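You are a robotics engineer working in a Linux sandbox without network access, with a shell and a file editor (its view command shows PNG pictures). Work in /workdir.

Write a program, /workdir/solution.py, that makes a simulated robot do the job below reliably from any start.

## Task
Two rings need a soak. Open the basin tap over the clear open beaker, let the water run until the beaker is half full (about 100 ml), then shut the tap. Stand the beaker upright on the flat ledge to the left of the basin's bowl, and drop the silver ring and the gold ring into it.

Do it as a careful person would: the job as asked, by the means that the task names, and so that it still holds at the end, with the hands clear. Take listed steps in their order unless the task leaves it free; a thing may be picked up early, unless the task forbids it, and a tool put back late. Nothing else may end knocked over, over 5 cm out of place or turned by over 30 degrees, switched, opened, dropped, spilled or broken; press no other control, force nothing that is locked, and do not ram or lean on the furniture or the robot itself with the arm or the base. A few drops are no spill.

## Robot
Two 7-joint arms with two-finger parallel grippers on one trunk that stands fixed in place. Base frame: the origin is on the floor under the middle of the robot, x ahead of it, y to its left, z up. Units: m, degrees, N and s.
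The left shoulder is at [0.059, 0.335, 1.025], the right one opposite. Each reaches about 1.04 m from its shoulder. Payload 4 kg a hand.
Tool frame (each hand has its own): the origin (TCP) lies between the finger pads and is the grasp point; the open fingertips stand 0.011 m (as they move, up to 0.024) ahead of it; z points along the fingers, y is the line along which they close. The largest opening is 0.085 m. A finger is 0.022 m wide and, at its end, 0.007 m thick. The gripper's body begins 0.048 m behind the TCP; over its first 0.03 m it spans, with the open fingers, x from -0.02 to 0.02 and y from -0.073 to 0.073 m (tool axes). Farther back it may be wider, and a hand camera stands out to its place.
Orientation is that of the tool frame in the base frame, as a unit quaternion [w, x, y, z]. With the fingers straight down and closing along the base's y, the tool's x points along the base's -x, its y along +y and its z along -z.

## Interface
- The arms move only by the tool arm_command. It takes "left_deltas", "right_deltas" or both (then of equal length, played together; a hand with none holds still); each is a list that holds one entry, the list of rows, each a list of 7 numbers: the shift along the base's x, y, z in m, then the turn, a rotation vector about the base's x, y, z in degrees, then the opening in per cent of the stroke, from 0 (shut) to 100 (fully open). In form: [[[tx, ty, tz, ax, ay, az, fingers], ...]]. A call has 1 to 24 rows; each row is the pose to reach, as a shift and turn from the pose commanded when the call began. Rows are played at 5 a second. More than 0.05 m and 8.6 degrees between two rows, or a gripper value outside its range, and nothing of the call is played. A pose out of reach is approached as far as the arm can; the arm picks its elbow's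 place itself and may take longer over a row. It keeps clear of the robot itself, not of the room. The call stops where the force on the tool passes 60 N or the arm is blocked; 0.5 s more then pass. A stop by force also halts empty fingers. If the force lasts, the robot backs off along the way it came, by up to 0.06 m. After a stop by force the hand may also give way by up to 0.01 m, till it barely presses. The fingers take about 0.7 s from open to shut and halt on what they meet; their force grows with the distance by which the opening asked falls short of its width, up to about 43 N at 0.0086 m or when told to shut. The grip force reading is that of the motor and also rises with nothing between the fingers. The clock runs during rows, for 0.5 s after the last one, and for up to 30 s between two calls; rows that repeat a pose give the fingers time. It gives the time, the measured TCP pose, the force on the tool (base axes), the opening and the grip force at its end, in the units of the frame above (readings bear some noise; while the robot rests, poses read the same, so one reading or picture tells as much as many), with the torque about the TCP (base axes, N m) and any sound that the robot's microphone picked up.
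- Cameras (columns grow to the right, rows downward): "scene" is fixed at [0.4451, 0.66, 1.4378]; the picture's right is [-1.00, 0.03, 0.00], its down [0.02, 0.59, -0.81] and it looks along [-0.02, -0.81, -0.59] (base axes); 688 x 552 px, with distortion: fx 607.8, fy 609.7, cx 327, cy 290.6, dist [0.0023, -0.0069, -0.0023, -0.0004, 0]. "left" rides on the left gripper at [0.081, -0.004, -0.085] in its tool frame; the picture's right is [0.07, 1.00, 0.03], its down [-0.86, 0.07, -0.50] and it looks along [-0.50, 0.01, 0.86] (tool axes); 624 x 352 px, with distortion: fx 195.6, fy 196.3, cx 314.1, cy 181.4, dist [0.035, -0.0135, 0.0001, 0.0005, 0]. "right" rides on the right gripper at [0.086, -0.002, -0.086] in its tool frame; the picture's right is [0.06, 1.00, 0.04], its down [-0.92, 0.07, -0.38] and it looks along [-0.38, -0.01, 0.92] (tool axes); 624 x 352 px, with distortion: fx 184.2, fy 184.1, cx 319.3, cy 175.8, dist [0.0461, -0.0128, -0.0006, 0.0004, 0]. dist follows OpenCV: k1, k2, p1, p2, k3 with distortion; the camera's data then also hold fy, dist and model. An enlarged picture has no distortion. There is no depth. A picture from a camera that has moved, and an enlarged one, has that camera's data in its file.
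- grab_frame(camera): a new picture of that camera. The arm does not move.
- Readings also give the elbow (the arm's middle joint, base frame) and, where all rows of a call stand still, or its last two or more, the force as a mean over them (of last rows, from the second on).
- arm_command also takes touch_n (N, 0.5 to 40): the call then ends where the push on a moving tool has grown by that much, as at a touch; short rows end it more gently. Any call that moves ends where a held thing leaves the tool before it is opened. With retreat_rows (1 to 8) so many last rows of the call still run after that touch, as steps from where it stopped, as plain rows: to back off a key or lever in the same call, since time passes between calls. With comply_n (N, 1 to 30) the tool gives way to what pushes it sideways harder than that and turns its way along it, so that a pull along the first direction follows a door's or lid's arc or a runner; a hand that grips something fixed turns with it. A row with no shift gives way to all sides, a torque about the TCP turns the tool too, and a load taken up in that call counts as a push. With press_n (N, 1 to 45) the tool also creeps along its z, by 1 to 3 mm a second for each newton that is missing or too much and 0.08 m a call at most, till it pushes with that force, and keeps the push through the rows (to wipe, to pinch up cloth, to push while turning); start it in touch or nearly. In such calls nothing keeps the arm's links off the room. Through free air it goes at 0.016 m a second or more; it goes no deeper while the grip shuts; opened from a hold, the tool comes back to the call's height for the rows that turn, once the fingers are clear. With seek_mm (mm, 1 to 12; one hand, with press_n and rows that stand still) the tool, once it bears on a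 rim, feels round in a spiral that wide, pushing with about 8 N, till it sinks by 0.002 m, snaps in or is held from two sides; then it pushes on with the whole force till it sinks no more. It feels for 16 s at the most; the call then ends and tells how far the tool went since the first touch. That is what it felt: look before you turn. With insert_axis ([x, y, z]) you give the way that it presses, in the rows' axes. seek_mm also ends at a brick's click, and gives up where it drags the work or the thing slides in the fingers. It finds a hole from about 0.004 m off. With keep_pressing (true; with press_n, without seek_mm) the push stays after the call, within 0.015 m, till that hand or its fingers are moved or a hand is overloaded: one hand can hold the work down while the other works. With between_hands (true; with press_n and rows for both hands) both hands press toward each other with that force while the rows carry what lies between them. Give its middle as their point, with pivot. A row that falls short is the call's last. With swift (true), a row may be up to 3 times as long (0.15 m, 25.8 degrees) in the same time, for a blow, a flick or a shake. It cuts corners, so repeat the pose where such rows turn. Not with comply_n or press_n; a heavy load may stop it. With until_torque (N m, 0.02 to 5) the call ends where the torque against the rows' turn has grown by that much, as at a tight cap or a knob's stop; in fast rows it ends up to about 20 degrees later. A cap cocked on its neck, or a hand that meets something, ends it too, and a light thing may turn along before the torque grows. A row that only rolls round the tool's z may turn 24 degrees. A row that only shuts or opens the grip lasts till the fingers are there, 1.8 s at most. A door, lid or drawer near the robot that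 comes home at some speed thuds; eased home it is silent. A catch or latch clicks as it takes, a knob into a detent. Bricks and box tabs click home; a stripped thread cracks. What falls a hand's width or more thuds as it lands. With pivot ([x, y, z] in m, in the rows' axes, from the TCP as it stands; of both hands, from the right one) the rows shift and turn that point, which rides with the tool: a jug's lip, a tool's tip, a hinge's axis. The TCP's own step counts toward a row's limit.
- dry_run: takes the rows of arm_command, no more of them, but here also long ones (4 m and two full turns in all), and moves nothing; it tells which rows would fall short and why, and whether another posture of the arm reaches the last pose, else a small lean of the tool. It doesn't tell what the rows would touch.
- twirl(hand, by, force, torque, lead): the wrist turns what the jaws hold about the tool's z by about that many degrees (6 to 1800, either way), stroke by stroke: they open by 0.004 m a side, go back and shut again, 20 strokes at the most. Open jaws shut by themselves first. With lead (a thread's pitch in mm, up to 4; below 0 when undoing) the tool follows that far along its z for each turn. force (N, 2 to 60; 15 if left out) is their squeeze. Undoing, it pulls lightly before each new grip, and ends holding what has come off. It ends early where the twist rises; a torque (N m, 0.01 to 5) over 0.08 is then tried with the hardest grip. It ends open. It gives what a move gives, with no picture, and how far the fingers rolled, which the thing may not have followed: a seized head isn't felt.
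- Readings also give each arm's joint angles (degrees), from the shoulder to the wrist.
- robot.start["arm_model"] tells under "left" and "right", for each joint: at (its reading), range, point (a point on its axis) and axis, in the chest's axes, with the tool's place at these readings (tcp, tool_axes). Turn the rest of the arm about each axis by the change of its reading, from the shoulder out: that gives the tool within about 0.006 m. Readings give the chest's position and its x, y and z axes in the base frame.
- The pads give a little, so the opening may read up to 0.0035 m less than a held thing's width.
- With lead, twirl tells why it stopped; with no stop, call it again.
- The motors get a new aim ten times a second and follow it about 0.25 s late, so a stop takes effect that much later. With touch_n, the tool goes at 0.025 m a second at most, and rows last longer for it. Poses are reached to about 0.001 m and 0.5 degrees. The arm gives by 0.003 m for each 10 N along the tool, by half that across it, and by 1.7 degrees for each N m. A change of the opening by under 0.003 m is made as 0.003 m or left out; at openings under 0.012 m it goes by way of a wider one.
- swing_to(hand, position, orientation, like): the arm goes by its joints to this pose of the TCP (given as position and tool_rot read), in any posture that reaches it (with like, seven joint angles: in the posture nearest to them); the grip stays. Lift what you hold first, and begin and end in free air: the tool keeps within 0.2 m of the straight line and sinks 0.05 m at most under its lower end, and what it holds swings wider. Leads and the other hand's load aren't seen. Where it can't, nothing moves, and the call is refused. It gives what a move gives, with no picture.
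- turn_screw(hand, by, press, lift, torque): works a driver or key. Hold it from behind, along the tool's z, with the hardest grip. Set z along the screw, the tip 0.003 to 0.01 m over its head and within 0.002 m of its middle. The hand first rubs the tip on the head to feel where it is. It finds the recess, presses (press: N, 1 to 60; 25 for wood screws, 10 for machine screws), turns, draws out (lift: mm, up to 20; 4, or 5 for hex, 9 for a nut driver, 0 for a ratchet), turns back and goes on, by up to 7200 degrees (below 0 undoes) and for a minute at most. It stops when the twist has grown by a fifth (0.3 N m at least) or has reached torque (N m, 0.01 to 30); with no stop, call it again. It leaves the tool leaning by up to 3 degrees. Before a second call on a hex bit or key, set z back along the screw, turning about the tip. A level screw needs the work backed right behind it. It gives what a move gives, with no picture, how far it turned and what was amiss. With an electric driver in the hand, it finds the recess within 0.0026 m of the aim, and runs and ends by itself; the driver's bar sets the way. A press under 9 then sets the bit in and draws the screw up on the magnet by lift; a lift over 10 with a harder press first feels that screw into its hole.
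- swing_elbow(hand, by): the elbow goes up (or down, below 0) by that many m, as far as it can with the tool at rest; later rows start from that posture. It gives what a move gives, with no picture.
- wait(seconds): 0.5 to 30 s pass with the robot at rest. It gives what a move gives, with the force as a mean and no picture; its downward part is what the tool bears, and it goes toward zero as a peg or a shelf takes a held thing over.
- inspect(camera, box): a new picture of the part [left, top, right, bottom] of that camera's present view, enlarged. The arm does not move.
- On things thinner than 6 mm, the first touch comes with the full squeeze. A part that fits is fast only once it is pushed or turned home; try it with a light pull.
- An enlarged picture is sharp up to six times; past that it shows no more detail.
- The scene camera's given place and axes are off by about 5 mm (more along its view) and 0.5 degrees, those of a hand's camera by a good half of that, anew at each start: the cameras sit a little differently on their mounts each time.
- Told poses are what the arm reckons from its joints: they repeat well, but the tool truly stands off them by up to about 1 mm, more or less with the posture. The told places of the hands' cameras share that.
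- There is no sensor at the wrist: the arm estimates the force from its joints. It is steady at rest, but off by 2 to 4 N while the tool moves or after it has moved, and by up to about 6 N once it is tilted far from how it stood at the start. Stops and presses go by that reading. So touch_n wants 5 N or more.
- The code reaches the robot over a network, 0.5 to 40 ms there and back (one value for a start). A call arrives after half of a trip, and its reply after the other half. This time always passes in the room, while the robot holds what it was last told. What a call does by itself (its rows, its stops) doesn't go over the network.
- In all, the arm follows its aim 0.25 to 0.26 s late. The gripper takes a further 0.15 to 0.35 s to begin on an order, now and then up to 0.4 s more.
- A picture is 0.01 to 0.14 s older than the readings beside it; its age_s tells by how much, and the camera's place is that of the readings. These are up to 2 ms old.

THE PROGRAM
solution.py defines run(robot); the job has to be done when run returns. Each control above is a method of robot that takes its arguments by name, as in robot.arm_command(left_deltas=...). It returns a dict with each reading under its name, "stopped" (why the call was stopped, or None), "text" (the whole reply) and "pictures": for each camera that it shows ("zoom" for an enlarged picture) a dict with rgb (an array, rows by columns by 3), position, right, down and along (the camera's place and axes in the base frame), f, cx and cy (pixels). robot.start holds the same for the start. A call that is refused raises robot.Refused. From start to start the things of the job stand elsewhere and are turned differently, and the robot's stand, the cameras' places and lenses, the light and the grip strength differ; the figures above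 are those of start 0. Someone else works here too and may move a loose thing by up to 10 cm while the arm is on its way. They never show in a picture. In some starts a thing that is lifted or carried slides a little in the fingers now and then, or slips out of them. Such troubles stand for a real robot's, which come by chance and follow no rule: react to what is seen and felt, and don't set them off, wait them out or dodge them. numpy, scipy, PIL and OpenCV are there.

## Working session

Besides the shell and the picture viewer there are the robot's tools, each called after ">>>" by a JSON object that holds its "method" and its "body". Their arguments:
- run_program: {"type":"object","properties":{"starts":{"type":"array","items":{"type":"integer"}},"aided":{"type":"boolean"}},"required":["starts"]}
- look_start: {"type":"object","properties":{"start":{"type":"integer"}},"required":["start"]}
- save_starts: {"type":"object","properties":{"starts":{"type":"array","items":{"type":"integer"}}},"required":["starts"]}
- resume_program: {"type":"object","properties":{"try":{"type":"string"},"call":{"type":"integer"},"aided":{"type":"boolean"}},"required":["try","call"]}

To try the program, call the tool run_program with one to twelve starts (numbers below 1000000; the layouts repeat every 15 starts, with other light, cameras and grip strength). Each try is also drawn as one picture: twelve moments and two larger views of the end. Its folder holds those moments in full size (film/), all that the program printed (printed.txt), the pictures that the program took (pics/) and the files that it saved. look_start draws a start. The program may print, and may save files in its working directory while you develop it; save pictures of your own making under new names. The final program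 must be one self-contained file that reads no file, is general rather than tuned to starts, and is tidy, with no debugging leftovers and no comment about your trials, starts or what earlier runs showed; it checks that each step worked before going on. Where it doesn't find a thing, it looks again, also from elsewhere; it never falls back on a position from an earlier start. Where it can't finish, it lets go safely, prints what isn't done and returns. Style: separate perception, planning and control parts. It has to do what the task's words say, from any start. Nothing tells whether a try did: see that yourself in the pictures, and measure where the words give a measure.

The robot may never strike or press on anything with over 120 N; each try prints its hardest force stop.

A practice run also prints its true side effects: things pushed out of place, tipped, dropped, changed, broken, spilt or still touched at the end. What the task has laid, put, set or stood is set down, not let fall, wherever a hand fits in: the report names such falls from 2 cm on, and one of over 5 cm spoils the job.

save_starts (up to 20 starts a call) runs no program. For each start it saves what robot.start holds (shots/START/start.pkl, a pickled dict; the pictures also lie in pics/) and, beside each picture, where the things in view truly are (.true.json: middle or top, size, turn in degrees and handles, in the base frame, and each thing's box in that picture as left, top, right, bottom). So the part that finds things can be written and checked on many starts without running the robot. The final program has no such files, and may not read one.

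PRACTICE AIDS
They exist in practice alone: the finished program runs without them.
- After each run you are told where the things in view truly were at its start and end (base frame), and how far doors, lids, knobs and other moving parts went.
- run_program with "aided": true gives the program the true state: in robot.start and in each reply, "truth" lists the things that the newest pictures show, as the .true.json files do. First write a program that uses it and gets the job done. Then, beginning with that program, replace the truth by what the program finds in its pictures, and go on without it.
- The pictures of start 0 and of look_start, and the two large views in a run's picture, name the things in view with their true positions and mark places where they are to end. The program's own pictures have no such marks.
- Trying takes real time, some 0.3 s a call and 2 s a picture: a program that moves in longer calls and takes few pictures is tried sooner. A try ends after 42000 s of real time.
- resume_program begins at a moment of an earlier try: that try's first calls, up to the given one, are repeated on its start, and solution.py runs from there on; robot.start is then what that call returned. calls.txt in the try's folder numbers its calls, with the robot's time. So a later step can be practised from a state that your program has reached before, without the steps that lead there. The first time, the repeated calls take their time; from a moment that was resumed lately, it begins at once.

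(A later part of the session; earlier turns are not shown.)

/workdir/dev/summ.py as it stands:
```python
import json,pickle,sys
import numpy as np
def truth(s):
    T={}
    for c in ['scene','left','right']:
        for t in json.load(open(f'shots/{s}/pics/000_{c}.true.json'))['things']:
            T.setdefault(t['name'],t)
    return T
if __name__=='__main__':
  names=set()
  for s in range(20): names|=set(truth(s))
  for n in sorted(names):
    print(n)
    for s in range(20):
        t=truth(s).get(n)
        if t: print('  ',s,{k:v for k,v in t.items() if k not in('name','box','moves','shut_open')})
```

View /workdir/dev/m.png

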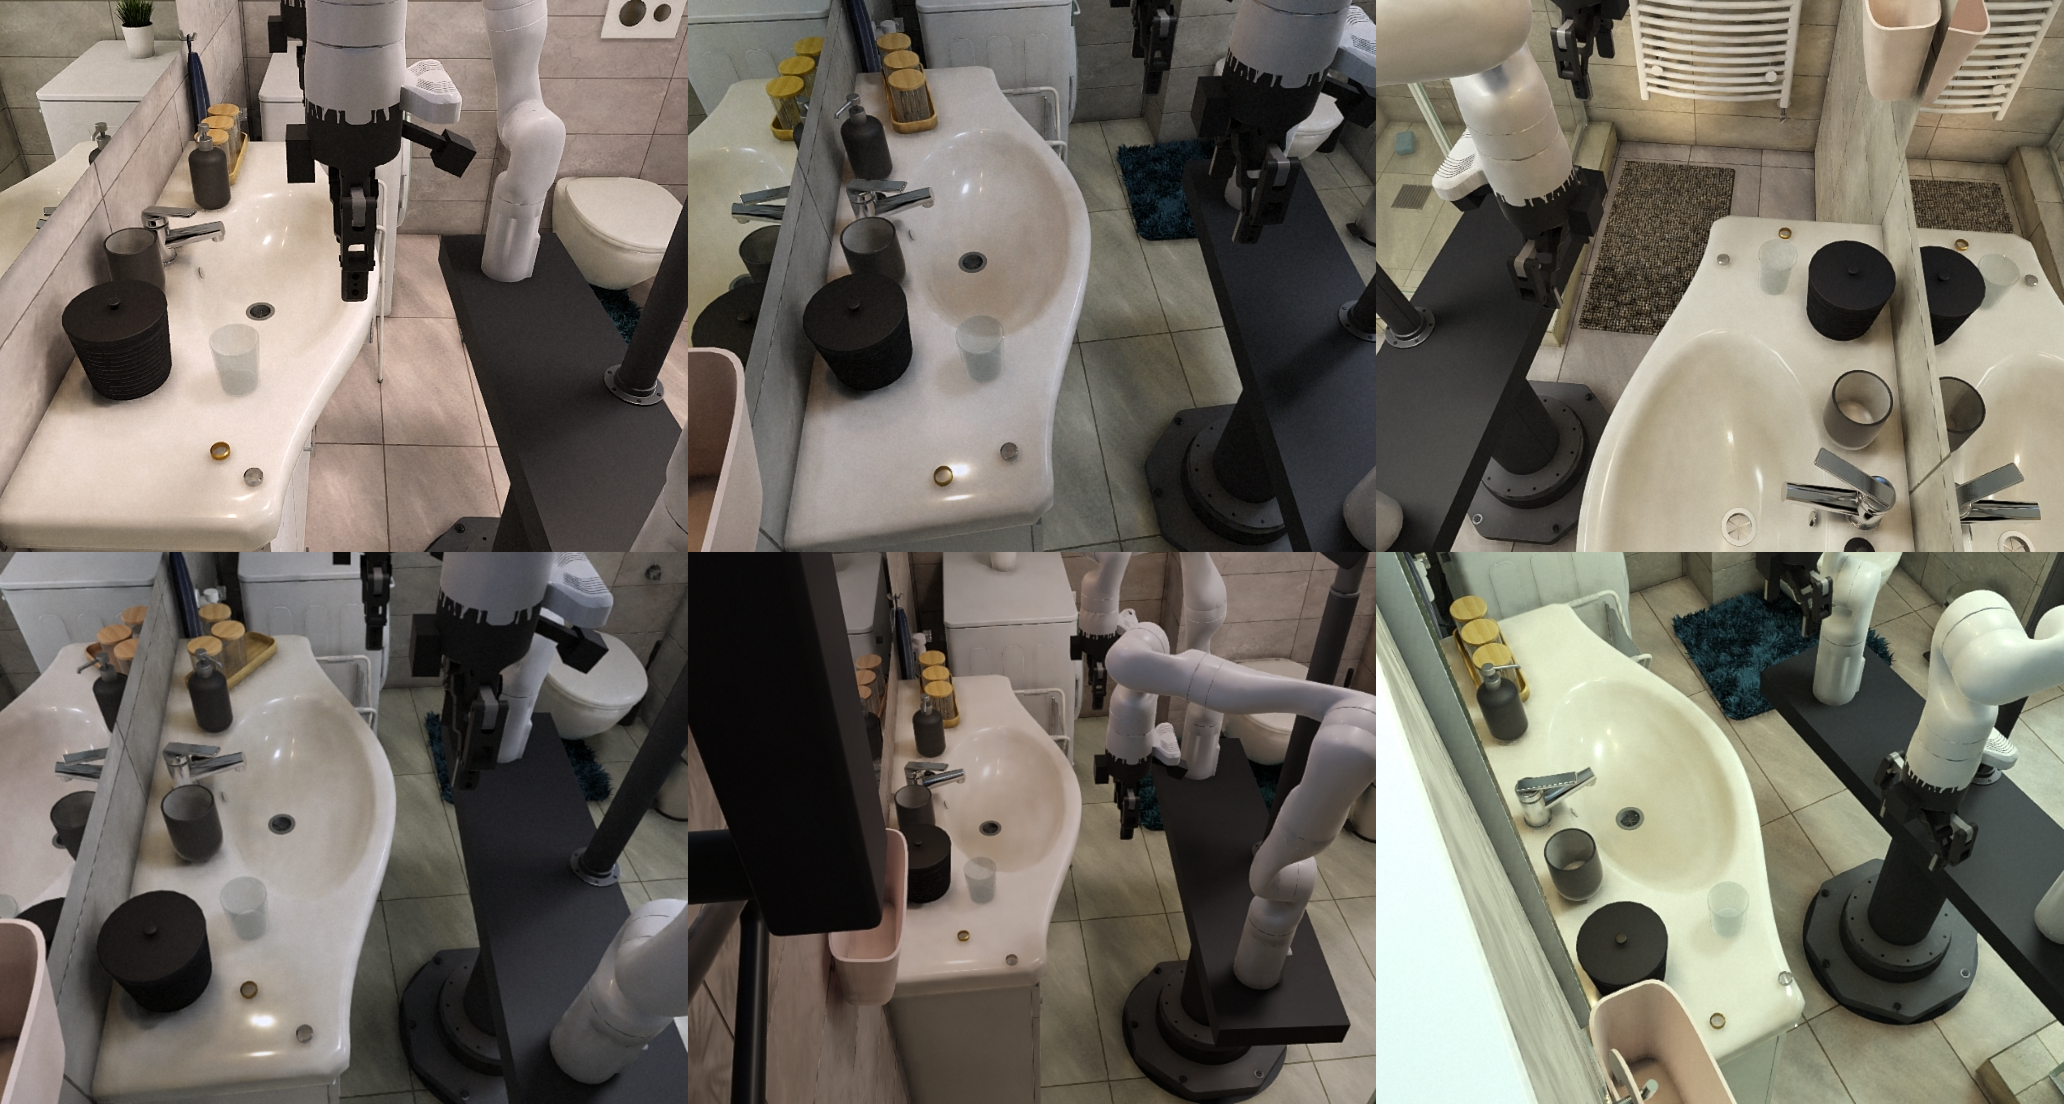

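```bash
cd /workdir && cat > dev/s2.py <<'E'
import pickle,numpy as np,sys
sys.path.insert(0,'dev')
from summ import truth
from scipy.spatial.transform import Rotation as Ro
np.set_printoptions(precision=3,suppress=True,linewidth=200)
for s in range(20):
    d=pickle.load(open(f'shots/{s}/start.pkl','rb'))
    o=[]
    for h in ['left','right']:
        q=d[h+'_tool_rot'];R=Ro.from_quat(q[1:]+q[:1]).as_matrix()
        p=d['pictures'][h]
        o+= [R.T@(p['position']-d[h+'_position']),R.T@p['along'],p['rgb'].shape[:2],p['f'],p.get('model')]
    print(s,*o)
print('basin frame: origin ledge, x toward wall')
for n in ['basin tap','basin tap heat control','refill beaker','silver ring','gold ring','ribbed black tub','tooth mug','soap dispenser pump','basin plug','hanging caddy']:
    print(n)
    for s in range(20):
        T=truth(s);L=T['basin left ledge'];a=np.radians(L['yaw']+90)
        R=Ro.from_euler('z',a).as_matrix()
        if n in T and (s<15 or n in('basin plug','tooth mug','ribbed black tub')): print('  ',s,R.T@(np.array(T[n]['centre'])-L['top']),end='')
    print()
E
python3 dev/s2.py
```

```text
0 [ 0.081 -0.004 -0.086] [-0.502  0.011  0.864] (352, 624) 195.6 radial [ 0.086 -0.001 -0.087] [-0.384 -0.012  0.923] (352, 624) 184.2 radial
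1 [ 0.083 -0.002 -0.085] [-0.365  0.045  0.93 ] (352, 624) 165.6 radial [ 0.079  0.001 -0.085] [-0.495 -0.013  0.869] (352, 624) 172.6 radial
2 [ 0.075 -0.006 -0.082] [-0.461  0.014  0.887] (352, 624) 159.1 radial [ 0.076 -0.005 -0.084] [-0.368 -0.061  0.928] (352, 624) 181.3 radial
3 [ 0.075 -0.004 -0.085] [-0.377  0.049  0.925] (352, 624) 189.2 radial [ 0.081  0.    -0.083] [-0.481 -0.018  0.877] (352, 624) 166.3 radial
4 [ 0.082 -0.001 -0.085] [-0.352  0.023  0.936] (352, 624) 196.3 radial [ 0.078  0.007 -0.083] [-0.383  0.055  0.922] (352, 624) 162.2 radial
5 [ 0.076 -0.004 -0.086] [-0.436 -0.022  0.9  ] (352, 624) 202.5 radial [ 0.081 -0.002 -0.084] [-0.461 -0.024  0.887] (352, 624) 169.1 radial
6 [ 0.075  0.005 -0.084] [-0.459 -0.05   0.887] (352, 624) 257.7 radial [ 0.083 -0.003 -0.086] [-0.447 -0.052  0.893] (352, 624) 260.0 radial
7 [ 0.075  0.004 -0.081] [-0.44  -0.065  0.895] (352, 624) 208.0 radial [ 0.077  0.006 -0.081] [-0.475  0.064  0.878] (352, 624) 158.0 radial
8 [ 0.077 -0.001 -0.082] [-0.374  0.044  0.926] (352, 624) 161.5 radial [ 0.076 -0.002 -0.081] [-0.416  0.051  0.908] (352, 624) 189.1 radial
9 [ 0.081  0.    -0.082] [-0.415 -0.063  0.908] (352, 624) 164.1 radial [ 0.076 -0.    -0.085] [-0.348  0.063  0.935] (352, 624) 195.6 radial
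10 [ 0.075  0.005 -0.081] [-0.492 -0.063  0.868] (352, 624) 190.6 radial [ 0.076 -0.004 -0.08 ] [-0.44  -0.012  0.898] (352, 624) 169.8 radial
11 [ 0.075 -0.005 -0.084] [-0.402 -0.021  0.916] (352, 624) 211.5 radial [ 0.075  0.006 -0.083] [-0.417 -0.039  0.908] (352, 624) 220.7 radial
12 [ 0.078 -0.003 -0.083] [-0.363 -0.062  0.93 ] (352, 624) 208.9 radial [ 0.081  0.006 -0.084] [-0.481  0.065  0.875] (352, 624) 144.2 radial
13 [ 0.073 -0.002 -0.081] [-0.407 -0.037  0.913] (352, 624) 211.6 radial [ 0.076  0.006 -0.084] [-0.5    0.057  0.864] (352, 624) 164.1 radial
14 [ 0.077 -0.005 -0.086] [-0.435 -0.066  0.898] (352, 624) 164.5 radial [ 0.076  0.006 -0.086] [-0.479 -0.028  0.877] (352, 624) 194.4 radial
15 [ 0.077  0.006 -0.082] [-0.481 -0.061  0.875] (352, 624) 154.0 radial [ 0.078 -0.004 -0.087] [-0.391 -0.034  0.92 ] (352, 624) 159.9 radial
16 [ 0.085  0.002 -0.086] [-0.492  0.022  0.87 ] (352, 624) 164.9 radial [ 0.08  -0.002 -0.08 ] [-0.415  0.019  0.91 ] (352, 624) 190.0 radial
17 [ 0.075  0.004 -0.084] [-0.397 -0.014  0.918] (352, 624) 208.2 radial [ 0.076  0.004 -0.081] [-0.364 -0.038  0.93 ] (352, 624) 228.2 radial
18 [ 0.084 -0.001 -0.086] [-0.446 -0.048  0.894] (352, 624) 180.4 radial [ 0.078 -0.001 -0.085] [-0.383  0.013  0.923] (352, 624) 205.1 radial
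19 [ 0.075  0.002 -0.083] [-0.37   0.004  0.929] (352, 624) 227.8 radial [ 0.079  0.005 -0.08 ] [-0.429  0.031  0.903] (352, 624) 226.3 radial
basin frame: origin ledge, x toward wall
basin tap
   0 [ 0.143 -0.387  0.105]   2 [ 0.14  -0.389  0.105]   3 [ 0.143 -0.387  0.105]   4 [ 0.138 -0.389  0.105]   6 [ 0.138 -0.388  0.105]   7 [ 0.139 -0.388  0.105]   9 [ 0.142 -0.388  0.105]   10 [ 0.143 -0.387  0.105]   11 [ 0.144 -0.387  0.105]   12 [ 0.143 -0.387  0.105]   14 [ 0.139 -0.389  0.105]
basin tap heat control
   0 [ 0.174 -0.401  0.086]   3 [ 0.175 -0.401  0.086]   6 [ 0.169 -0.402  0.086]   7 [ 0.17  -0.403  0.086]   12 [ 0.175 -0.4    0.086]
refill beaker
   0 [-0.011 -0.095  0.04 ]   1 [-0.007 -0.085  0.04 ]   2 [ 0.039 -0.029  0.04 ]   3 [ 0.05  -0.097  0.04 ]   4 [ 0.033 -0.074  0.04 ]   5 [-0.036 -0.062  0.04 ]   6 [ 0.021 -0.077  0.04 ]   7 [-0.036 -0.109  0.04 ]   8 [-0.023 -0.105  0.04 ]   9 [-0.01 -0.07  0.04]   10 [ 0.007 -0.088  0.04 ]   11 [ 0.036 -0.018  0.04 ]   12 [-0.042 -0.1    0.04 ]   13 [-0.002 -0.094  0.04 ]   14 [ 0.012 -0.027  0.04 ]
silver ring
   0 [-0.053  0.063  0.004]   1 [-0.033  0.051  0.004]   2 [-0.054  0.011  0.004]   3 [-0.026  0.077  0.004]   4 [-0.015  0.103  0.004]   5 [-0.07   0.066  0.004]   6 [-0.071  0.053  0.004]   7 [-0.073 -0.025  0.004]   8 [-0.054  0.081  0.004]   9 [-0.041  0.092  0.004]   10 [-0.017  0.084  0.004]   11 [-0.002  0.11   0.004]   12 [-0.069  0.066  0.004]   13 [-0.041 -0.013  0.004]   14 [-0.028  0.059  0.004]
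gold ring
   0 [-0.006  0.027  0.004]   1 [0.052 0.072 0.004]   2 [0.055 0.082 0.004]   3 [0.048 0.01  0.004]   4 [0.076 0.034 0.004]   5 [0.055 0.077 0.004]   6 [0.006 0.086 0.004]   7 [-0.022  0.033  0.004]   8 [-0.009  0.107  0.004]   9 [0.008 0.049 0.004]   10 [0.045 0.103 0.004]   11 [0.046 0.081 0.004]   12 [0.072 0.041 0.004]   13 [0.004 0.098 0.004]   14 [0.027 0.057 0.004]
ribbed black tub
   0 [ 0.145 -0.11   0.054]   6 [ 0.151 -0.044  0.055]   9 [ 0.147 -0.035  0.054]   12 [ 0.143 -0.127  0.054]   13 [ 0.135 -0.149  0.055]   15 [ 0.145 -0.11   0.054]   18 [ 0.157 -0.023  0.054]   19 [ 0.153 -0.118  0.054]
tooth mug
   0 [ 0.182 -0.294  0.053]   3 [ 0.138 -0.261  0.052]   6 [ 0.156 -0.239  0.053]   12 [ 0.186 -0.296  0.053]   17 [ 0.157 -0.281  0.052]   18 [ 0.138 -0.261  0.052]   19 [ 0.167 -0.286  0.052]
soap dispenser pump
   0 [ 0.122 -0.603  0.162]   3 [ 0.125 -0.584  0.162]   6 [ 0.171 -0.559  0.162]   7 [ 0.179 -0.539  0.162]   12 [ 0.13  -0.589  0.162]
basin plug
   12 [ 0.156 -0.459  0.011]   18 [ 0.152 -0.479  0.011]   19 [ 0.144 -0.473  0.011]
hanging caddy
   0 [0.184 0.255 0.383]   6 [0.186 0.254 0.384]   9 [0.185 0.255 0.383]   12 [0.183 0.256 0.383]   13 [0.185 0.254 0.384]   14 [0.186 0.254 0.383]
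```

```bash
cd /workdir && cat > dev/lib0.py <<'E'
import numpy as np, pickle, time, cv2
from scipy.spatial.transform import Rotation as Ro
np.set_printoptions(precision=4,suppress=True,linewidth=200)
DOWN=np.diag([-1.,1,-1])
def rot(ax,deg): return Ro.from_euler(ax,deg,degrees=True).as_matrix()
def tool(yaw=0,tilt=0,roll=0):
    # tilt: fingers lean from straight down toward heading yaw
    return rot('z',yaw)@rot('y',-tilt)@DOWN@rot('z',roll)
def project(p,X):
    X=np.atleast_2d(X)-p['position']
    z=X@p['along'];x=X@p['right']/z;y=X@p['down']/z
    if p.get('dist') is not None:
        k1,k2,p1,p2,k3=p['dist'];r=x*x+y*y;g=1+k1*r+k2*r*r+k3*r**3
        x,y=x*g+2*p1*x*y+p2*(r+2*x*x),y*g+p1*(r+2*y*y)+2*p2*x*y
    return np.stack([p['f']*x+p['cx'],p.get('fy',p['f'])*y+p['cy']],1)
class Bot:
    def __init__(s,robot):
        s.r=robot;s.last=robot.start;s.grip={};s.cmd={};s.pics=[];s.mount={}
        for h in('left','right'):
            s.cmd[h]=s.pose(h);s.grip[h]=min(100,s.last[h+'_gripper_width']/0.085*100)
    def pose(s,h):
        q=list(s.last[h+'_tool_rot']);return np.array(s.last[h+'_position']),Ro.from_quat(q[1:]+q[:1]).as_matrix()
    def move(s,h,p=None,R=None,g=None,step=0.04,turn=8,hold=0,**kw):
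        p0,R0=s.cmd[h];p=p0 if p is None else np.array(p,float);R=R0 if R is None else R
        if g is not None:s.grip[h]=g
        rv=Ro.from_matrix(R@R0.T).as_rotvec(degrees=True)
        n=max(1,int(np.ceil(max(np.linalg.norm(p-p0)/step,np.linalg.norm(rv)/turn))))
        fr=[(i+1)/n for i in range(n)]+[1]*hold;base=0
        for i in range(0,len(fr),24):
            ch=fr[i:i+24]
            rows=[[*map(float,(p-p0)*(f-base)),*map(float,rv*(f-base)),float(s.grip[h])] for f in ch]
            s.last=s.r.arm_command(**{h+'_deltas':[rows]},**kw);base=ch[-1]
            if s.last['stopped']:
                print('STOP',s.last['stopped']);s.cmd[h]=s.pose(h);return s.last
        s.cmd[h]=(p,R);return s.last
    def keep(s,name,p):
        s.pics.append((name,p));return p
    def grab(s,c,name=''):
        r=s.r.grab_frame(camera=c);s.truth=r.get('truth');return s.keep(name+c,r['pictures'][c])
    def zoom(s,c,p,X,half,name=''):
        u=project(p,X)[0];d=(np.array(X)-p['position'])@p['along'];w=half/d*p['f']
        H,W=p['rgb'].shape[:2]
        box=[int(max(0,u[0]-w)),int(max(0,u[1]-w)),int(min(W,u[0]+w)),int(min(H,u[1]+w))]
        r=s.r.inspect(camera=c,box=box);z=r['pictures']['zoom'];z['box']=box
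        return s.keep(name+c+'zoom',z)
    def save(s,n='pics.pkl'): pickle.dump(s.pics,open(n,'wb'))
E
cat dev/lib0.py > solution.py; cat >> solution.py <<'E'
def run(robot):
    b=Bot(robot)
    T={t['name']:t for t in robot.start['truth']} if isinstance(robot.start['truth'],list) else robot.start['truth']
    print(type(robot.start['truth']),list(T))
    tap=np.array([0.67,-0.26,0.90]);bk=np.array([0.551,0.053,0.867])
    try:
        p=b.grab('scene');z=b.zoom('scene',p,tap,0.12);print({k:v for k,v in z.items() if k!='rgb'},z['rgb'].shape)
        b.zoom('scene',p,bk,0.07)
        for P,R in [([0.56,-0.26,1.06],tool(0,0)),([0.64,-0.26,1.08],tool(0,-10)),([0.55,-0.40,1.03],tool(40,20)),([0.53,-0.12,1.02],tool(-40,20)),([0.48,-0.25,0.95],tool(0,45))]:
            t=time.time();r=b.move('right',P,R);print(r['text'],list(r),list(r['pictures']),time.time()-t)
            p=b.grab('right');z=b.zoom('right',p,tap,0.11);print({k:v for k,v in z.items() if k!='rgb'},z['rgb'].shape)
        b.move('right',[0.42,-0.3,1.12],tool())
        for P,R in [([0.50,0.13,1.03],tool(0,0)),([0.45,0.06,0.97],tool(0,40)),([0.58,0.06,0.99],tool(0,0))]:
            r=b.move('left',P,R)
            p=b.grab('left');b.zoom('left',p,bk,0.08);b.zoom('left',p,[0.543,0.194,0.83],0.06)
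        print(robot.wait(seconds=2)['text'])
        print(robot.grab_frame(camera='left')['text'])
        for i in range(10):
            r=robot.wait(seconds=0.5);print(r['time_s'],r['left_ft_force'],r['left_ft_torque'])
        for i in range(5):
            r=robot.wait(seconds=3);print(r['time_s'],r['left_ft_force'],r['left_ft_torque'])
    finally: b.save()
E
```

```text
(no output)
```

>>> {"method": "run_program", "body": {"starts": [0], "aided": true}}

```text
start 0: the program ran to its end; ended at 54 s after 48 calls; force stops 0; side effects: none; picture: runs/002_start0/film.png
truly, at the start (base frame, m): refill beaker middle [0.551, 0.053, 0.867], turned 6.0 degrees; basin left ledge top [0.569, 0.147, 0.827], turned -94.0 degrees; silver ring middle [0.521, 0.214, 0.831], turned -87.0 degrees; gold ring middle [0.565, 0.174, 0.831], turned -87.0 degrees; basin tap middle [0.685, -0.249, 0.932], turned to -0.0 degrees (shut 0.0, open 28.0); black tub lid middle [0.706, 0.027, 0.943], turned -94.0 degrees; basin tap heat control middle [0.715, -0.265, 0.913], turned to -24.0 degrees (shut -45.0, open 45.0); tooth mug middle [0.73, -0.159, 0.88], turned -111.0 degrees; hanging caddy middle [0.77, 0.389, 1.21], turned -94.0 degrees; ribbed black tub middle [0.706, 0.027, 0.881], turned -94.0 degrees; soap dispenser pump middle [0.649, -0.463, 0.989], slid to -0.0 (shut 0.0, open 0.013)
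truly, at the end (base frame, m): refill beaker middle [0.551, 0.053, 0.867], turned 6.0 degrees; basin left ledge top [0.569, 0.147, 0.827], turned -94.0 degrees; silver ring middle [0.521, 0.214, 0.831], turned -87.0 degrees; gold ring middle [0.565, 0.174, 0.831], turned -87.0 degrees; black tub lid middle [0.706, 0.027, 0.943], turned -94.0 degrees; ribbed black tub middle [0.706, 0.027, 0.881], turned -94.0 degrees; tooth mug middle [0.73, -0.159, 0.88], turned -111.0 degrees; soap dispenser pump middle [0.649, -0.463, 0.989], slid to -0.0 (shut 0.0, open 0.013); basin tap middle [0.685, -0.249, 0.932], turned to -0.0 degrees (shut 0.0, open 28.0); basin tap heat control middle [0.715, -0.265, 0.913], turned to -24.0 degrees (shut -45.0, open 45.0); soap dispenser middle [0.648, -0.475, 0.898], turned 175.0 degrees; basin plug middle [0.698, -0.322, 0.838], turned -51.0 degrees; cotton bud jar lid middle [0.654, -0.586, 0.923], turned -94.0 degrees; cotton bud middle [0.639, -0.576, 0.874], turned -94.0 degrees; cotton bud middle [0.649, -0.569, 0.874], turned -94.0 degrees; cotton bud middle [0.636, -0.588, 0.874], turned -94.0 degrees
truly, parts that move: basin tap turns from 0 (shut) to 28 (open) degrees: -0 at the start, -0 to -0 on the way, -0 at the end; basin tap heat control turns from -45 (shut) to 45 (open) degrees: -24 at the start, -24 to -24 on the way, -24 at the end; soap dispenser pump slides from 0 (shut) to 13 (open) mm: -0 at the start, -0 to -0 on the way, -0 at the end
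pper_width: 0.0852
right_grasp_force: 0.1
right_joint angles: [-39.6, 38.0, -88.0, 140.6, 105.3, 61.4, 62.4]
right_elbow: [0.2481, -0.5009, 1.3599]
right joints allow a turn about the tool's z of: [240.0, -120.0]
chest position: [0.0001, 0.0001, 1.0248]
chest axes: [[1.0, 0.0, 0.0], [0.0, 1.0, 0.0], [0.0, 0.0, 1.0]] ['stopped', 'text', 'time_s', 'left_position', 'left_tool_rot', 'left_ft_force', 'left_ft_torque', 'left_gripper_width', 'left_grasp_force', 'left_joint angles', 'left_elbow', 'right_position', 'right_tool_rot', 'right_ft_force', 'right_ft_torque', 'right_gripper_width', 'right_grasp_force', 'right_joint angles', 'right_elbow', "right joints allow a turn about the tool's z of", 'chest position', 'chest axes', 'truth', 'pictures'] [] 2.7502121925354004
{'position': array([ 0.3575, -0.252 ,  0.95  ]), 'right': array([-0.0118,  0.9981, -0.0614]), 'down': array([0.3825, 0.0612, 0.922 ]), 'along': array([ 0.9239, -0.0126, -0.3825]), 'f': 494.0, 'cx': 327.2, 'cy': 61.0, 'age_s': 0.122, 'box': [248, 153, 379, 285]} (350, 624, 3)
time_s: 25.9
left_position: [0.5791, 0.0601, 0.9902]
left_tool_rot: [0.001, 0.0, 1.0, 0.001]
left_ft_force: [0.1, -0.2, -1.2]
left_mean force: [0.19, -0.35, -1.09]
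left_ft_torque: [0.04, 0.03, -0.11]
left_gripper_width: 0.0852
left_grasp_force: 0.1
left_joint angles: [9.8, 46.8, -43.6, 56.4, 30.4, 86.5, 135.1]
left_elbow: [0.361, 0.285, 1.3161]
right_position: [0.4198, -0.301, 1.1201]
right_tool_rot: [0.002, -0.002, 1.0, 0.003]
right_ft_force: [-0.7, -2.0, 0.7]
right_mean force: [-0.7, -1.97, 0.7]
right_ft_torque: [0.25, -0.07, -0.04]
right_gripper_width: 0.0852
right_grasp_force: 0.1
right_joint angles: [-49.6, 37.7, -102.4, 84.7, 37.5, 101.5, 133.1]
right_elbow: [0.2141, -0.5309, 1.362]
chest position: [0.0002, 0.0001, 1.0248]
chest axes: [[1.0, 0.0, 0.0], [0.0, 1.0, 0.0], [0.0, 0.0, 1.0]]
taken
27.0 [0.2, -0.1, -1.1] [0.04, 0.04, -0.11]
28.1 [0.1, -0.3, -1.2] [0.06, 0.02, -0.11]
29.1 [0.0, -0.3, -1.2] [0.06, 0.02, -0.11]
30.1 [0.2, -0.4, -1.0] [0.08, 0.04, -0.11]
31.1 [0.2, -0.2, -1.0] [0.04, 0.03, -0.11]
32.2 [0.2, -0.2, -1.1] [0.05, 0.03, -0.11]
33.2 [0.2, -0.3, -1.2] [0.07, 0.03, -0.11]
34.2 [0.1, -0.2, -1.3] [0.05, 0.03, -0.11]
35.3 [0.1, -0.2, -1.1] [0.04, 0.02, -0.1]
36.3 [0.1, -0.2, -1.0] [0.05, 0.03, -0.11]
39.8 [0.1, -0.3, -1.1] [0.06, 0.02, -0.1]
43.4 [0.1, -0.2, -1.0] [0.04, 0.0, -0.11]
46.9 [0.2, -0.2, -1.1] [0.05, 0.03, -0.1]
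50.4 [0.1, -0.1, -1.1] [0.03, 0.02, -0.11]
54.0 [0.1, -0.3, -1.2] [0.06, 0.02, -0.11]
```

```bash
cd /workdir && ls -la runs/002_start0 runs/002_start0/pics; cat runs/002_start0/calls.txt | cut -c1-200 | head -40; grep "^{" runs/002_start0/printed.txt; cat > dev/show.py <<'E'
import pickle,cv2,numpy as np,sys
def mont(ims,cols=3,out='dev/m.png',labels=None,scale=1):
    H=max(i.shape[0] for i in ims);W=max(i.shape[1] for i in ims)
    rows=(len(ims)+cols-1)//cols
    M=np.zeros((rows*H,cols*W,3),np.uint8)
    for k,i in enumerate(ims):
        if i.ndim==2:i=np.dstack([i]*3)
        y,x=k//cols*H,k%cols*W
        M[y:y+i.shape[0],x:x+i.shape[1]]=i
        cv2.putText(M,str(labels[k] if labels else k),(x+3,y+14),0,0.5,(255,0,0),1)
    if scale!=1:M=cv2.resize(M,None,fx=scale,fy=scale,interpolation=cv2.INTER_AREA if scale<1 else cv2.INTER_CUBIC)
    cv2.imwrite(out,M[:,:,::-1])
if __name__=='__main__':
    P=pickle.load(open(sys.argv[1]+'/pics.pkl','rb'))
    idx=eval(sys.argv[2]) if len(sys.argv)>2 else range(len(P))
    idx=[i for i in idx if i<len(P)]
    print([(i,n) for i,(n,p) in enumerate(P)])
    mont([P[i][1]['rgb'] for i in idx],int(sys.argv[3]) if len(sys.argv)>3 else 3,labels=[f'{i} {P[i][0]}' for i in idx],scale=float(sys.argv[4]) if len(sys.argv)>4 else 1)
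E
python3 dev/show.py runs/002_start0 "[4,6,8,10,12,11,14,15,17,18,20,21]"
```

```text
runs/002_start0:
total 16704
drwxr-xr-x 4 agent agent     4096 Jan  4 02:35 .
drwxr-xr-x 3 agent agent     4096 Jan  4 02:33 ..
-rw-r--r-- 1 agent agent      861 Jan  1  1970 calls.txt
drwxr-xr-x 2 agent agent     4096 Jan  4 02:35 film
-rw-r--r-- 1 agent agent  1171915 Jan  1  1970 film.png
drwxr-xr-x 2 agent agent     4096 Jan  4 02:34 pics
-rw-r--r-- 1 agent agent 15889725 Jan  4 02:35 pics.pkl
-rw-r--r-- 1 agent agent     9560 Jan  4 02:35 printed.txt
-rw-r--r-- 1 agent agent     3991 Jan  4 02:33 solution.py

runs/002_start0/pics:
total 8076
drwxr-xr-x 2 agent agent   4096 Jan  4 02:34 .
drwxr-xr-x 4 agent agent   4096 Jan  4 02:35 ..
-rw-r--r-- 1 agent agent    274 Jan  1  1970 000_left.json
-rw-r--r-- 1 agent agent 306357 Jan  1  1970 000_left.png
-rw-r--r-- 1 agent agent    279 Jan  1  1970 000_right.json
-rw-r--r-- 1 agent agent 308616 Jan  1  1970 000_right.png
-rw-r--r-- 1 agent agent    276 Jan  1  1970 000_scene.json
-rw-r--r-- 1 agent agent 578866 Jan  1  1970 000_scene.png
-rw-r--r-- 1 agent agent    276 Jan  1  1970 001_scene.json
-rw-r--r-- 1 agent agent 578550 Jan  1  1970 001_scene.png
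-rw-r--r-- 1 agent agent    197 Jan  1  1970 002_zoom.json
-rw-r--r-- 1 agent agent 542805 Jan  1  1970 002_zoom.png
-rw-r--r-- 1 agent agent    198 Jan  1  1970 003_zoom.json
-rw-r--r-- 1 agent agent 500853 Jan  1  1970 003_zoom.png
-rw-r--r-- 1 agent agent    279 Jan  1  1970 005_right.json
-rw-r--r-- 1 agent agent 291163 Jan  1  1970 005_right.png
-rw-r--r-- 1 agent agent    195 Jan  1  1970 006_zoom.json
-rw-r--r-- 1 agent agent 269080 Jan  1  1970 006_zoom.png
-rw-r--r-- 1 agent agent    279 Jan  1  1970 009_right.json
-rw-r--r-- 1 agent agent 287475 Jan  1  1970 009_right.png
-rw-r--r-- 1 agent agent    199 Jan  1  1970 010_zoom.json
-rw-r--r-- 1 agent agent 271350 Jan  1  1970 010_zoom.png
-rw-r--r-- 1 agent agent    278 Jan  1  1970 012_right.json
-rw-r--r-- 1 agent agent 291567 Jan  1  1970 012_right.png
-rw-r--r-- 1 agent agent    196 Jan  1  1970 013_zoom.json
-rw-r--r-- 1 agent agent 275370 Jan  1  1970 013_zoom.png
-rw-r--r-- 1 agent agent    279 Jan  1  1970 016_right.json
-rw-r--r-- 1 agent agent 282285 Jan  1  1970 016_right.png
-rw-r--r-- 1 agent agent    198 Jan  1  1970 017_zoom.json
-rw-r--r-- 1 agent agent 271715 Jan  1  1970 017_zoom.png
-rw-r--r-- 1 agent agent    276 Jan  1  1970 019_right.json
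-rw-r--r-- 1 agent agent 276106 Jan  1  1970 019_right.png
-rw-r--r-- 1 agent agent    196 Jan  1  1970 020_zoom.json
-rw-r--r-- 1 agent agent 265861 Jan  1  1970 020_zoom.png
-rw-r--r-- 1 agent agent    276 Jan  1  1970 024_left.json
-rw-r--r-- 1 agent agent 296455 Jan  1  1970 024_left.png
-rw-r--r-- 1 agent agent    199 Jan  1  1970 025_zoom.json
-rw-r--r-- 1 agent agent 227947 Jan  1  1970 025_zoom.png
-rw-r--r-- 1 agent agent    199 Jan  1  1970 026_zoom.json
-rw-r--r-- 1 agent agent 224195 Jan  1  1970 026_zoom.png
-rw-r--r-- 1 agent agent    272 Jan  1  1970 028_left.json
-rw-r--r-- 1 agent agent 275690 Jan  1  1970 028_left.png
-rw-r--r-- 1 agent agent    196 Jan  1  1970 029_zoom.json
-rw-r--r-- 1 agent agent 240375 Jan  1  1970 029_zoom.png
-rw-r--r-- 1 agent agent    194 Jan  1  1970 030_zoom.json
-rw-r--r-- 1 agent agent 215996 Jan  1  1970 030_zoom.png
-rw-r--r-- 1 agent agent    274 Jan  1  1970 032_left.json
-rw-r--r-- 1 agent agent 279206 Jan  1  1970 032_left.png
-rw-r--r-- 1 agent agent    197 Jan  1  1970 033_zoom.json
-rw-r--r-- 1 agent agent 223665 Jan  1  1970 033_zoom.png
-rw-r--r-- 1 agent agent    197 Jan  1  1970 034_zoom.json
-rw-r--r-- 1 agent agent 235515 Jan  1  1970 034_zoom.png
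-rw-r--r-- 1 agent agent    275 Jan  1  1970 037_left.json
-rw-r--r-- 1 agent agent 281920 Jan  1  1970 037_left.png
1 0.0 s grab_frame
2 0.1 s inspect
3 0.1 s inspect
4 1.7 s arm_command
5 1.7 s grab_frame
6 1.8 s inspect
7 5.2 s arm_command
8 5.2 s grab_frame
9 5.2 s inspect
10 8.5 s arm_command
11 8.5 s grab_frame
12 8.6 s inspect
13 12.1 s arm_command
14 12.1 s grab_frame
15 12.1 s inspect
16 13.9 s arm_command
17 13.9 s grab_frame
18 14.0 s inspect
19 16.3 s arm_command
20 18.4 s arm_command
21 18.4 s grab_frame
22 18.5 s inspect
23 18.5 s inspect
24 20.5 s arm_command
25 20.5 s grab_frame
26 20.5 s inspect
27 20.6 s inspect
28 23.3 s arm_command
29 23.3 s grab_frame
30 23.4 s inspect
31 23.4 s inspect
32 25.9 s wait
33 26.0 s grab_frame
34 27.0 s wait
35 28.1 s wait
36 29.1 s wait
37 30.1 s wait
38 31.1 s wait
39 32.2 s wait
40 33.2 s wait
{'position': array([0.4451, 0.66  , 1.4378]), 'right': array([-0.9996,  0.0265,  0.    ]), 'down': array([ 0.0156,  0.5874, -0.8092]), 'along': array([-0.0214, -0.8089, -0.5876]), 'f': 2420.7, 'cx': 917.1, 'cy': 509.7, 'age_s': 0.095, 'box': [114, 162, 252, 300]} (548, 688, 3)
{'position': array([ 0.474 , -0.262 ,  1.1466]), 'right': array([-0.0563,  0.9978, -0.035 ]), 'down': array([0.9227, 0.0654, 0.38  ]), 'along': array([ 0.3815, -0.0108, -0.9243]), 'f': 487.9, 'cx': 314.0, 'cy': 39.0, 'age_s': 0.124, 'box': [252, 161, 385, 295]} (350, 624, 3)
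{'position': array([ 0.5669, -0.2619,  1.1805]), 'right': array([-0.061 ,  0.9978, -0.0249]), 'down': array([0.9671, 0.0653, 0.2458]), 'along': array([ 0.2469, -0.0091, -0.969 ]), 'f': 474.0, 'cx': 310.2, 'cy': 127.6, 'age_s': 0.102, 'box': [252, 126, 388, 263]} (350, 624, 3)
{'position': array([ 0.4663, -0.4704,  1.0821]), 'right': array([-0.6735,  0.7372, -0.0544]), 'down': array([0.5196, 0.5244, 0.6746]), 'along': array([ 0.5259,  0.426 , -0.7362]), 'f': 530.9, 'cx': 268.8, 'cy': 28.2, 'age_s': 0.1, 'box': [273, 166, 396, 289]} (350, 624, 3)
{'position': array([ 0.4449, -0.0507,  1.0716]), 'right': array([ 0.6072,  0.7927, -0.054 ]), 'down': array([ 0.6074, -0.4192,  0.6747]), 'along': array([ 0.5123, -0.4425, -0.7361]), 'f': 541.2, 'cx': 346.1, 'cy': 2.2, 'age_s': 0.101, 'box': [247, 175, 368, 296]} (350, 624, 3)
{'position': array([ 0.3575, -0.252 ,  0.95  ]), 'right': array([-0.0118,  0.9981, -0.0614]), 'down': array([0.3825, 0.0612, 0.922 ]), 'along': array([ 0.9239, -0.0126, -0.3825]), 'f': 494.0, 'cx': 327.2, 'cy': 61.0, 'age_s': 0.122, 'box': [248, 153, 379, 285]} (350, 624, 3)
[(0, 'scene'), (1, 'scenezoom'), (2, 'scenezoom'), (3, 'right'), (4, 'rightzoom'), (5, 'right'), (6, 'rightzoom'), (7, 'right'), (8, 'rightzoom'), (9, 'right'), (10, 'rightzoom'), (11, 'right'), (12, 'rightzoom'), (13, 'left'), (14, 'leftzoom'), (15, 'leftzoom'), (16, 'left'), (17, 'leftzoom'), (18, 'leftzoom'), (19, 'left'), (20, 'leftzoom'), (21, 'leftzoom')]
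```

View /workdir/dev/m.png

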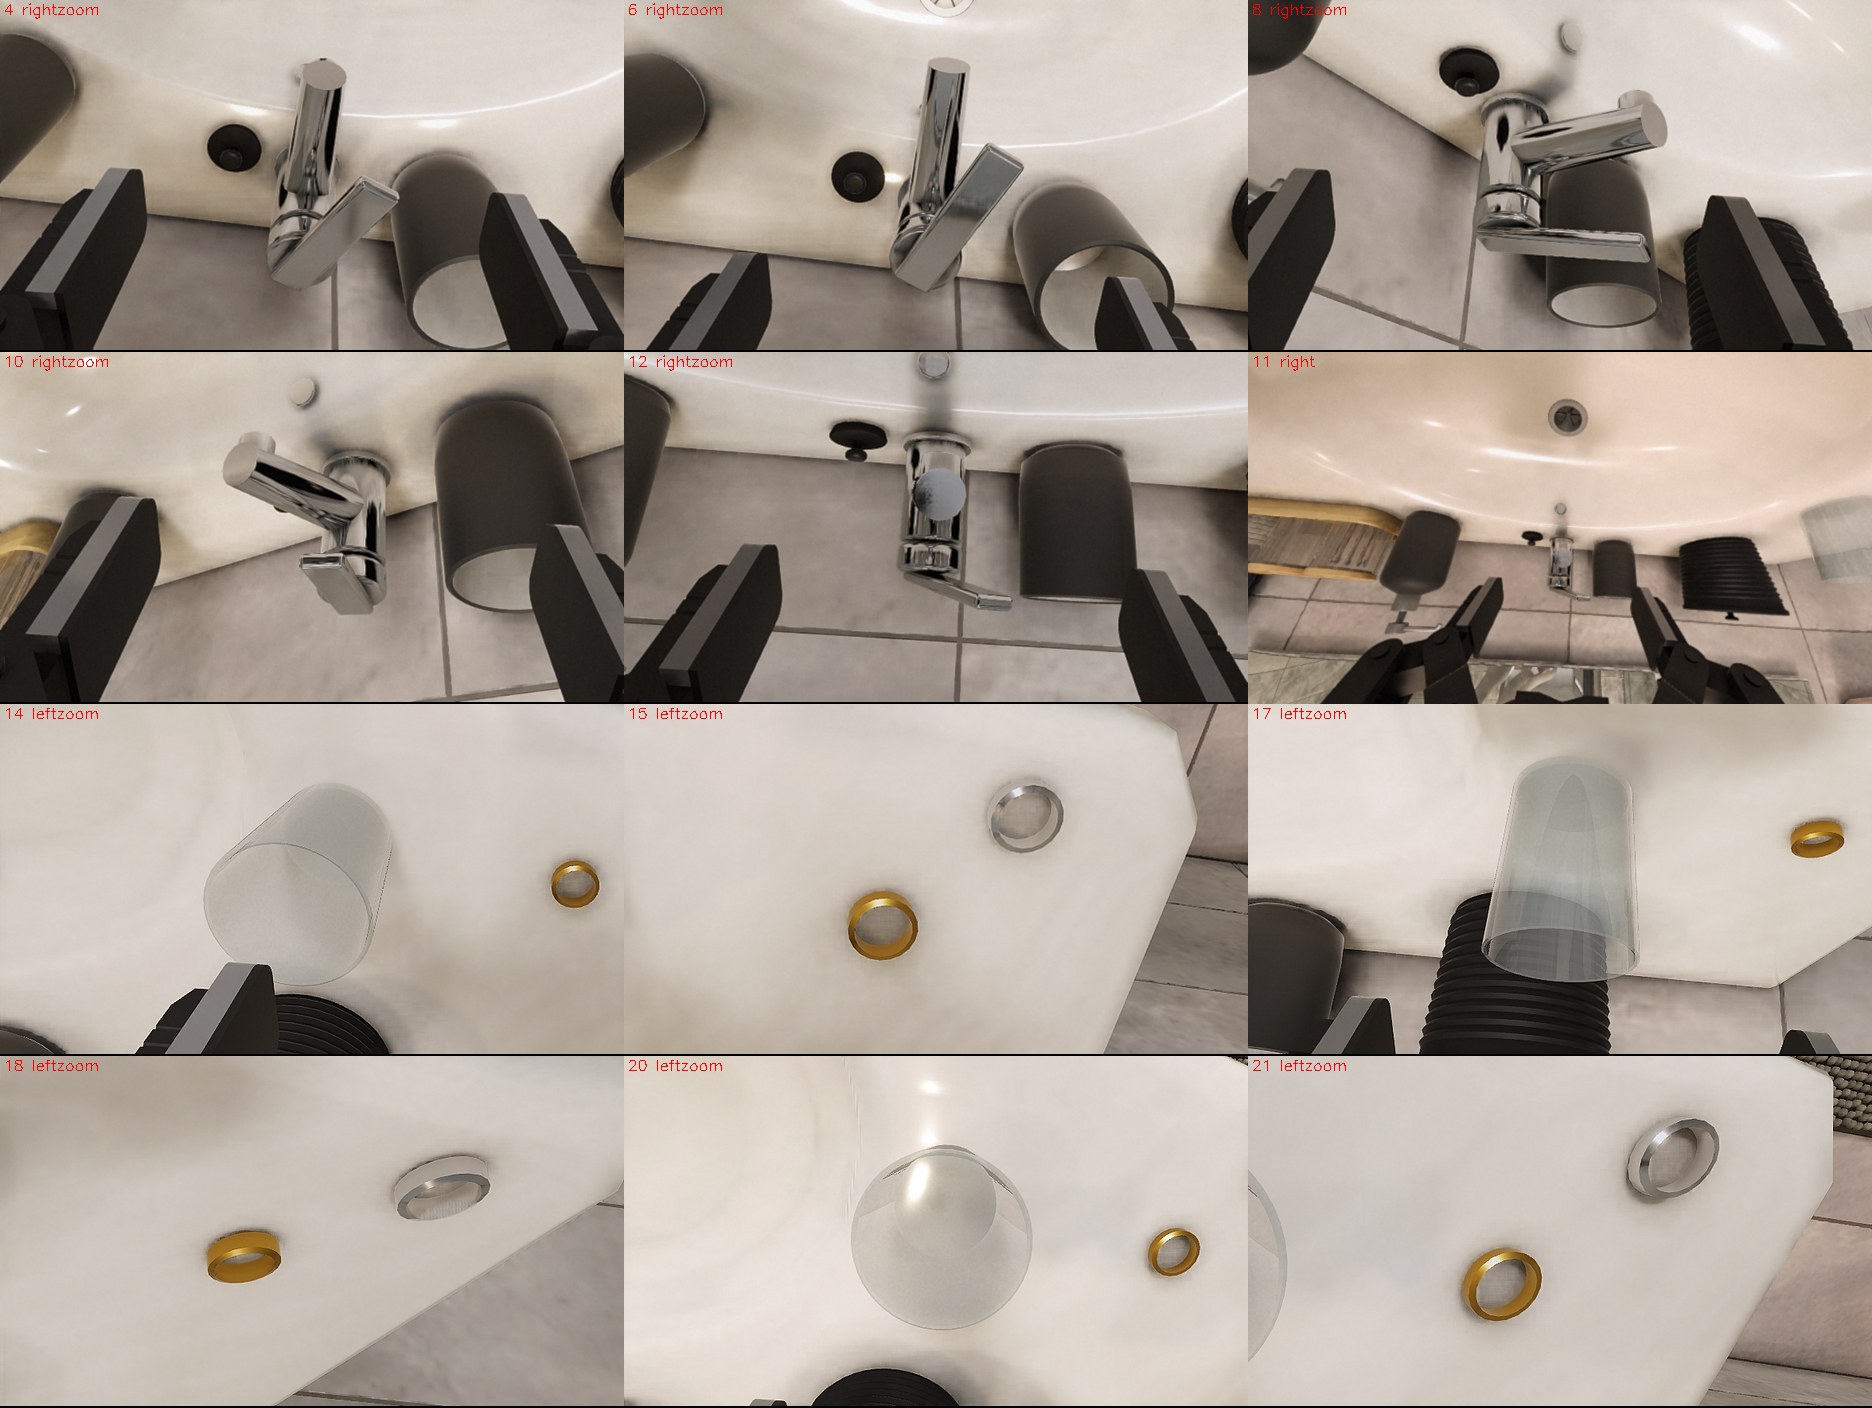

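```bash
cd /workdir && cat > dev/tri.py <<'E'
import sys;sys.path.insert(0,'dev')
from lib0 import *
def ray(p,u):
    K=np.array([[p['f'],0,p['cx']],[0,p.get('fy',p['f']),p['cy']],[0,0,1]])
    x,y=cv2.undistortPoints(np.array([[u]],float),K,p.get('dist'))[0,0]
    d=p['along']+x*p['right']+y*p['down'];return d/np.linalg.norm(d)
def tri(P,obs):
    A=0;b=0
    for i,u in obs.items():
        p=P[i][1];d=ray(p,u);M=np.eye(3)-np.outer(d,d);A=A+M;b=b+M@p['position']
    X=np.linalg.solve(A,b)
    return X,np.array([np.linalg.norm(project(P[i][1],X)[0]-u) for i,u in obs.items()]).round(1)
def onz(p,u,z):
    d=ray(p,u);return p['position']+d*(z-p['position'][2])/d[2]
if __name__=='__main__':
  P=pickle.load(open('runs/002_start0/pics.pkl','rb'))
  O=np.array([0.715,-0.265,0.827]);R=rot('z',-3.5)
  for n,o in dict(spout={4:(324,76),6:(324,65),8:(404,126),10:(239,115),12:(316,142)},aer={8:(387,98),10:(257,88)},
    tipR={4:(363,179),6:(365,144),8:(398,235),10:(301,210),12:(353,256)},tipL={4:(398,195),6:(399,163),8:(401,260),10:(345,210),12:(386,254)},
    rearR={4:(271,275),6:(271,273)},rearL={4:(300,290),6:(298,291)},over={8:(323,36),10:(303,39),12:(309,12)},drain={11:(319,65),0:(260,311)}).items():
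    X,e=tri(P,o);print(n,X,R.T@(X-O),e)
E
python3 dev/tri.py; python3 dev/show.py runs/002_start0 "[1,2,3,5,13,19]"
```

```text
spout [ 0.6009 -0.2581  0.8943] [-0.1143 -0.0001  0.0673] [0.5 1.2 1.1 1.7 2. ]
aer [ 0.6096 -0.2583  0.8701] [-0.1056  0.0003  0.0431] [0.7 0.7]
tipR [ 0.6334 -0.2347  0.9425] [-0.0833  0.0252  0.1155] [0.8 2.1 6.4 3.5 4.2]
tipL [ 0.6443 -0.2157  0.9424] [-0.0735  0.0449  0.1154] [3.1 1.8 2.5 4.5 2.8]
rearR [ 0.7239 -0.2823  0.9253] [ 0.01   -0.0167  0.0983] [0.2 0.2]
rearL [ 0.735  -0.2646  0.9252] [0.0199 0.0016 0.0982] [1.3 1.4]
over [ 0.6506 -0.2692  0.7929] [-0.064  -0.0082 -0.0341] [0.8 1.6 2.3]
drain [ 0.5447 -0.2676  0.7119] [-0.1699 -0.0129 -0.1151] [5.9 3.7]
[(0, 'scene'), (1, 'scenezoom'), (2, 'scenezoom'), (3, 'right'), (4, 'rightzoom'), (5, 'right'), (6, 'rightzoom'), (7, 'right'), (8, 'rightzoom'), (9, 'right'), (10, 'rightzoom'), (11, 'right'), (12, 'rightzoom'), (13, 'left'), (14, 'leftzoom'), (15, 'leftzoom'), (16, 'left'), (17, 'leftzoom'), (18, 'leftzoom'), (19, 'left'), (20, 'leftzoom'), (21, 'leftzoom')]
```

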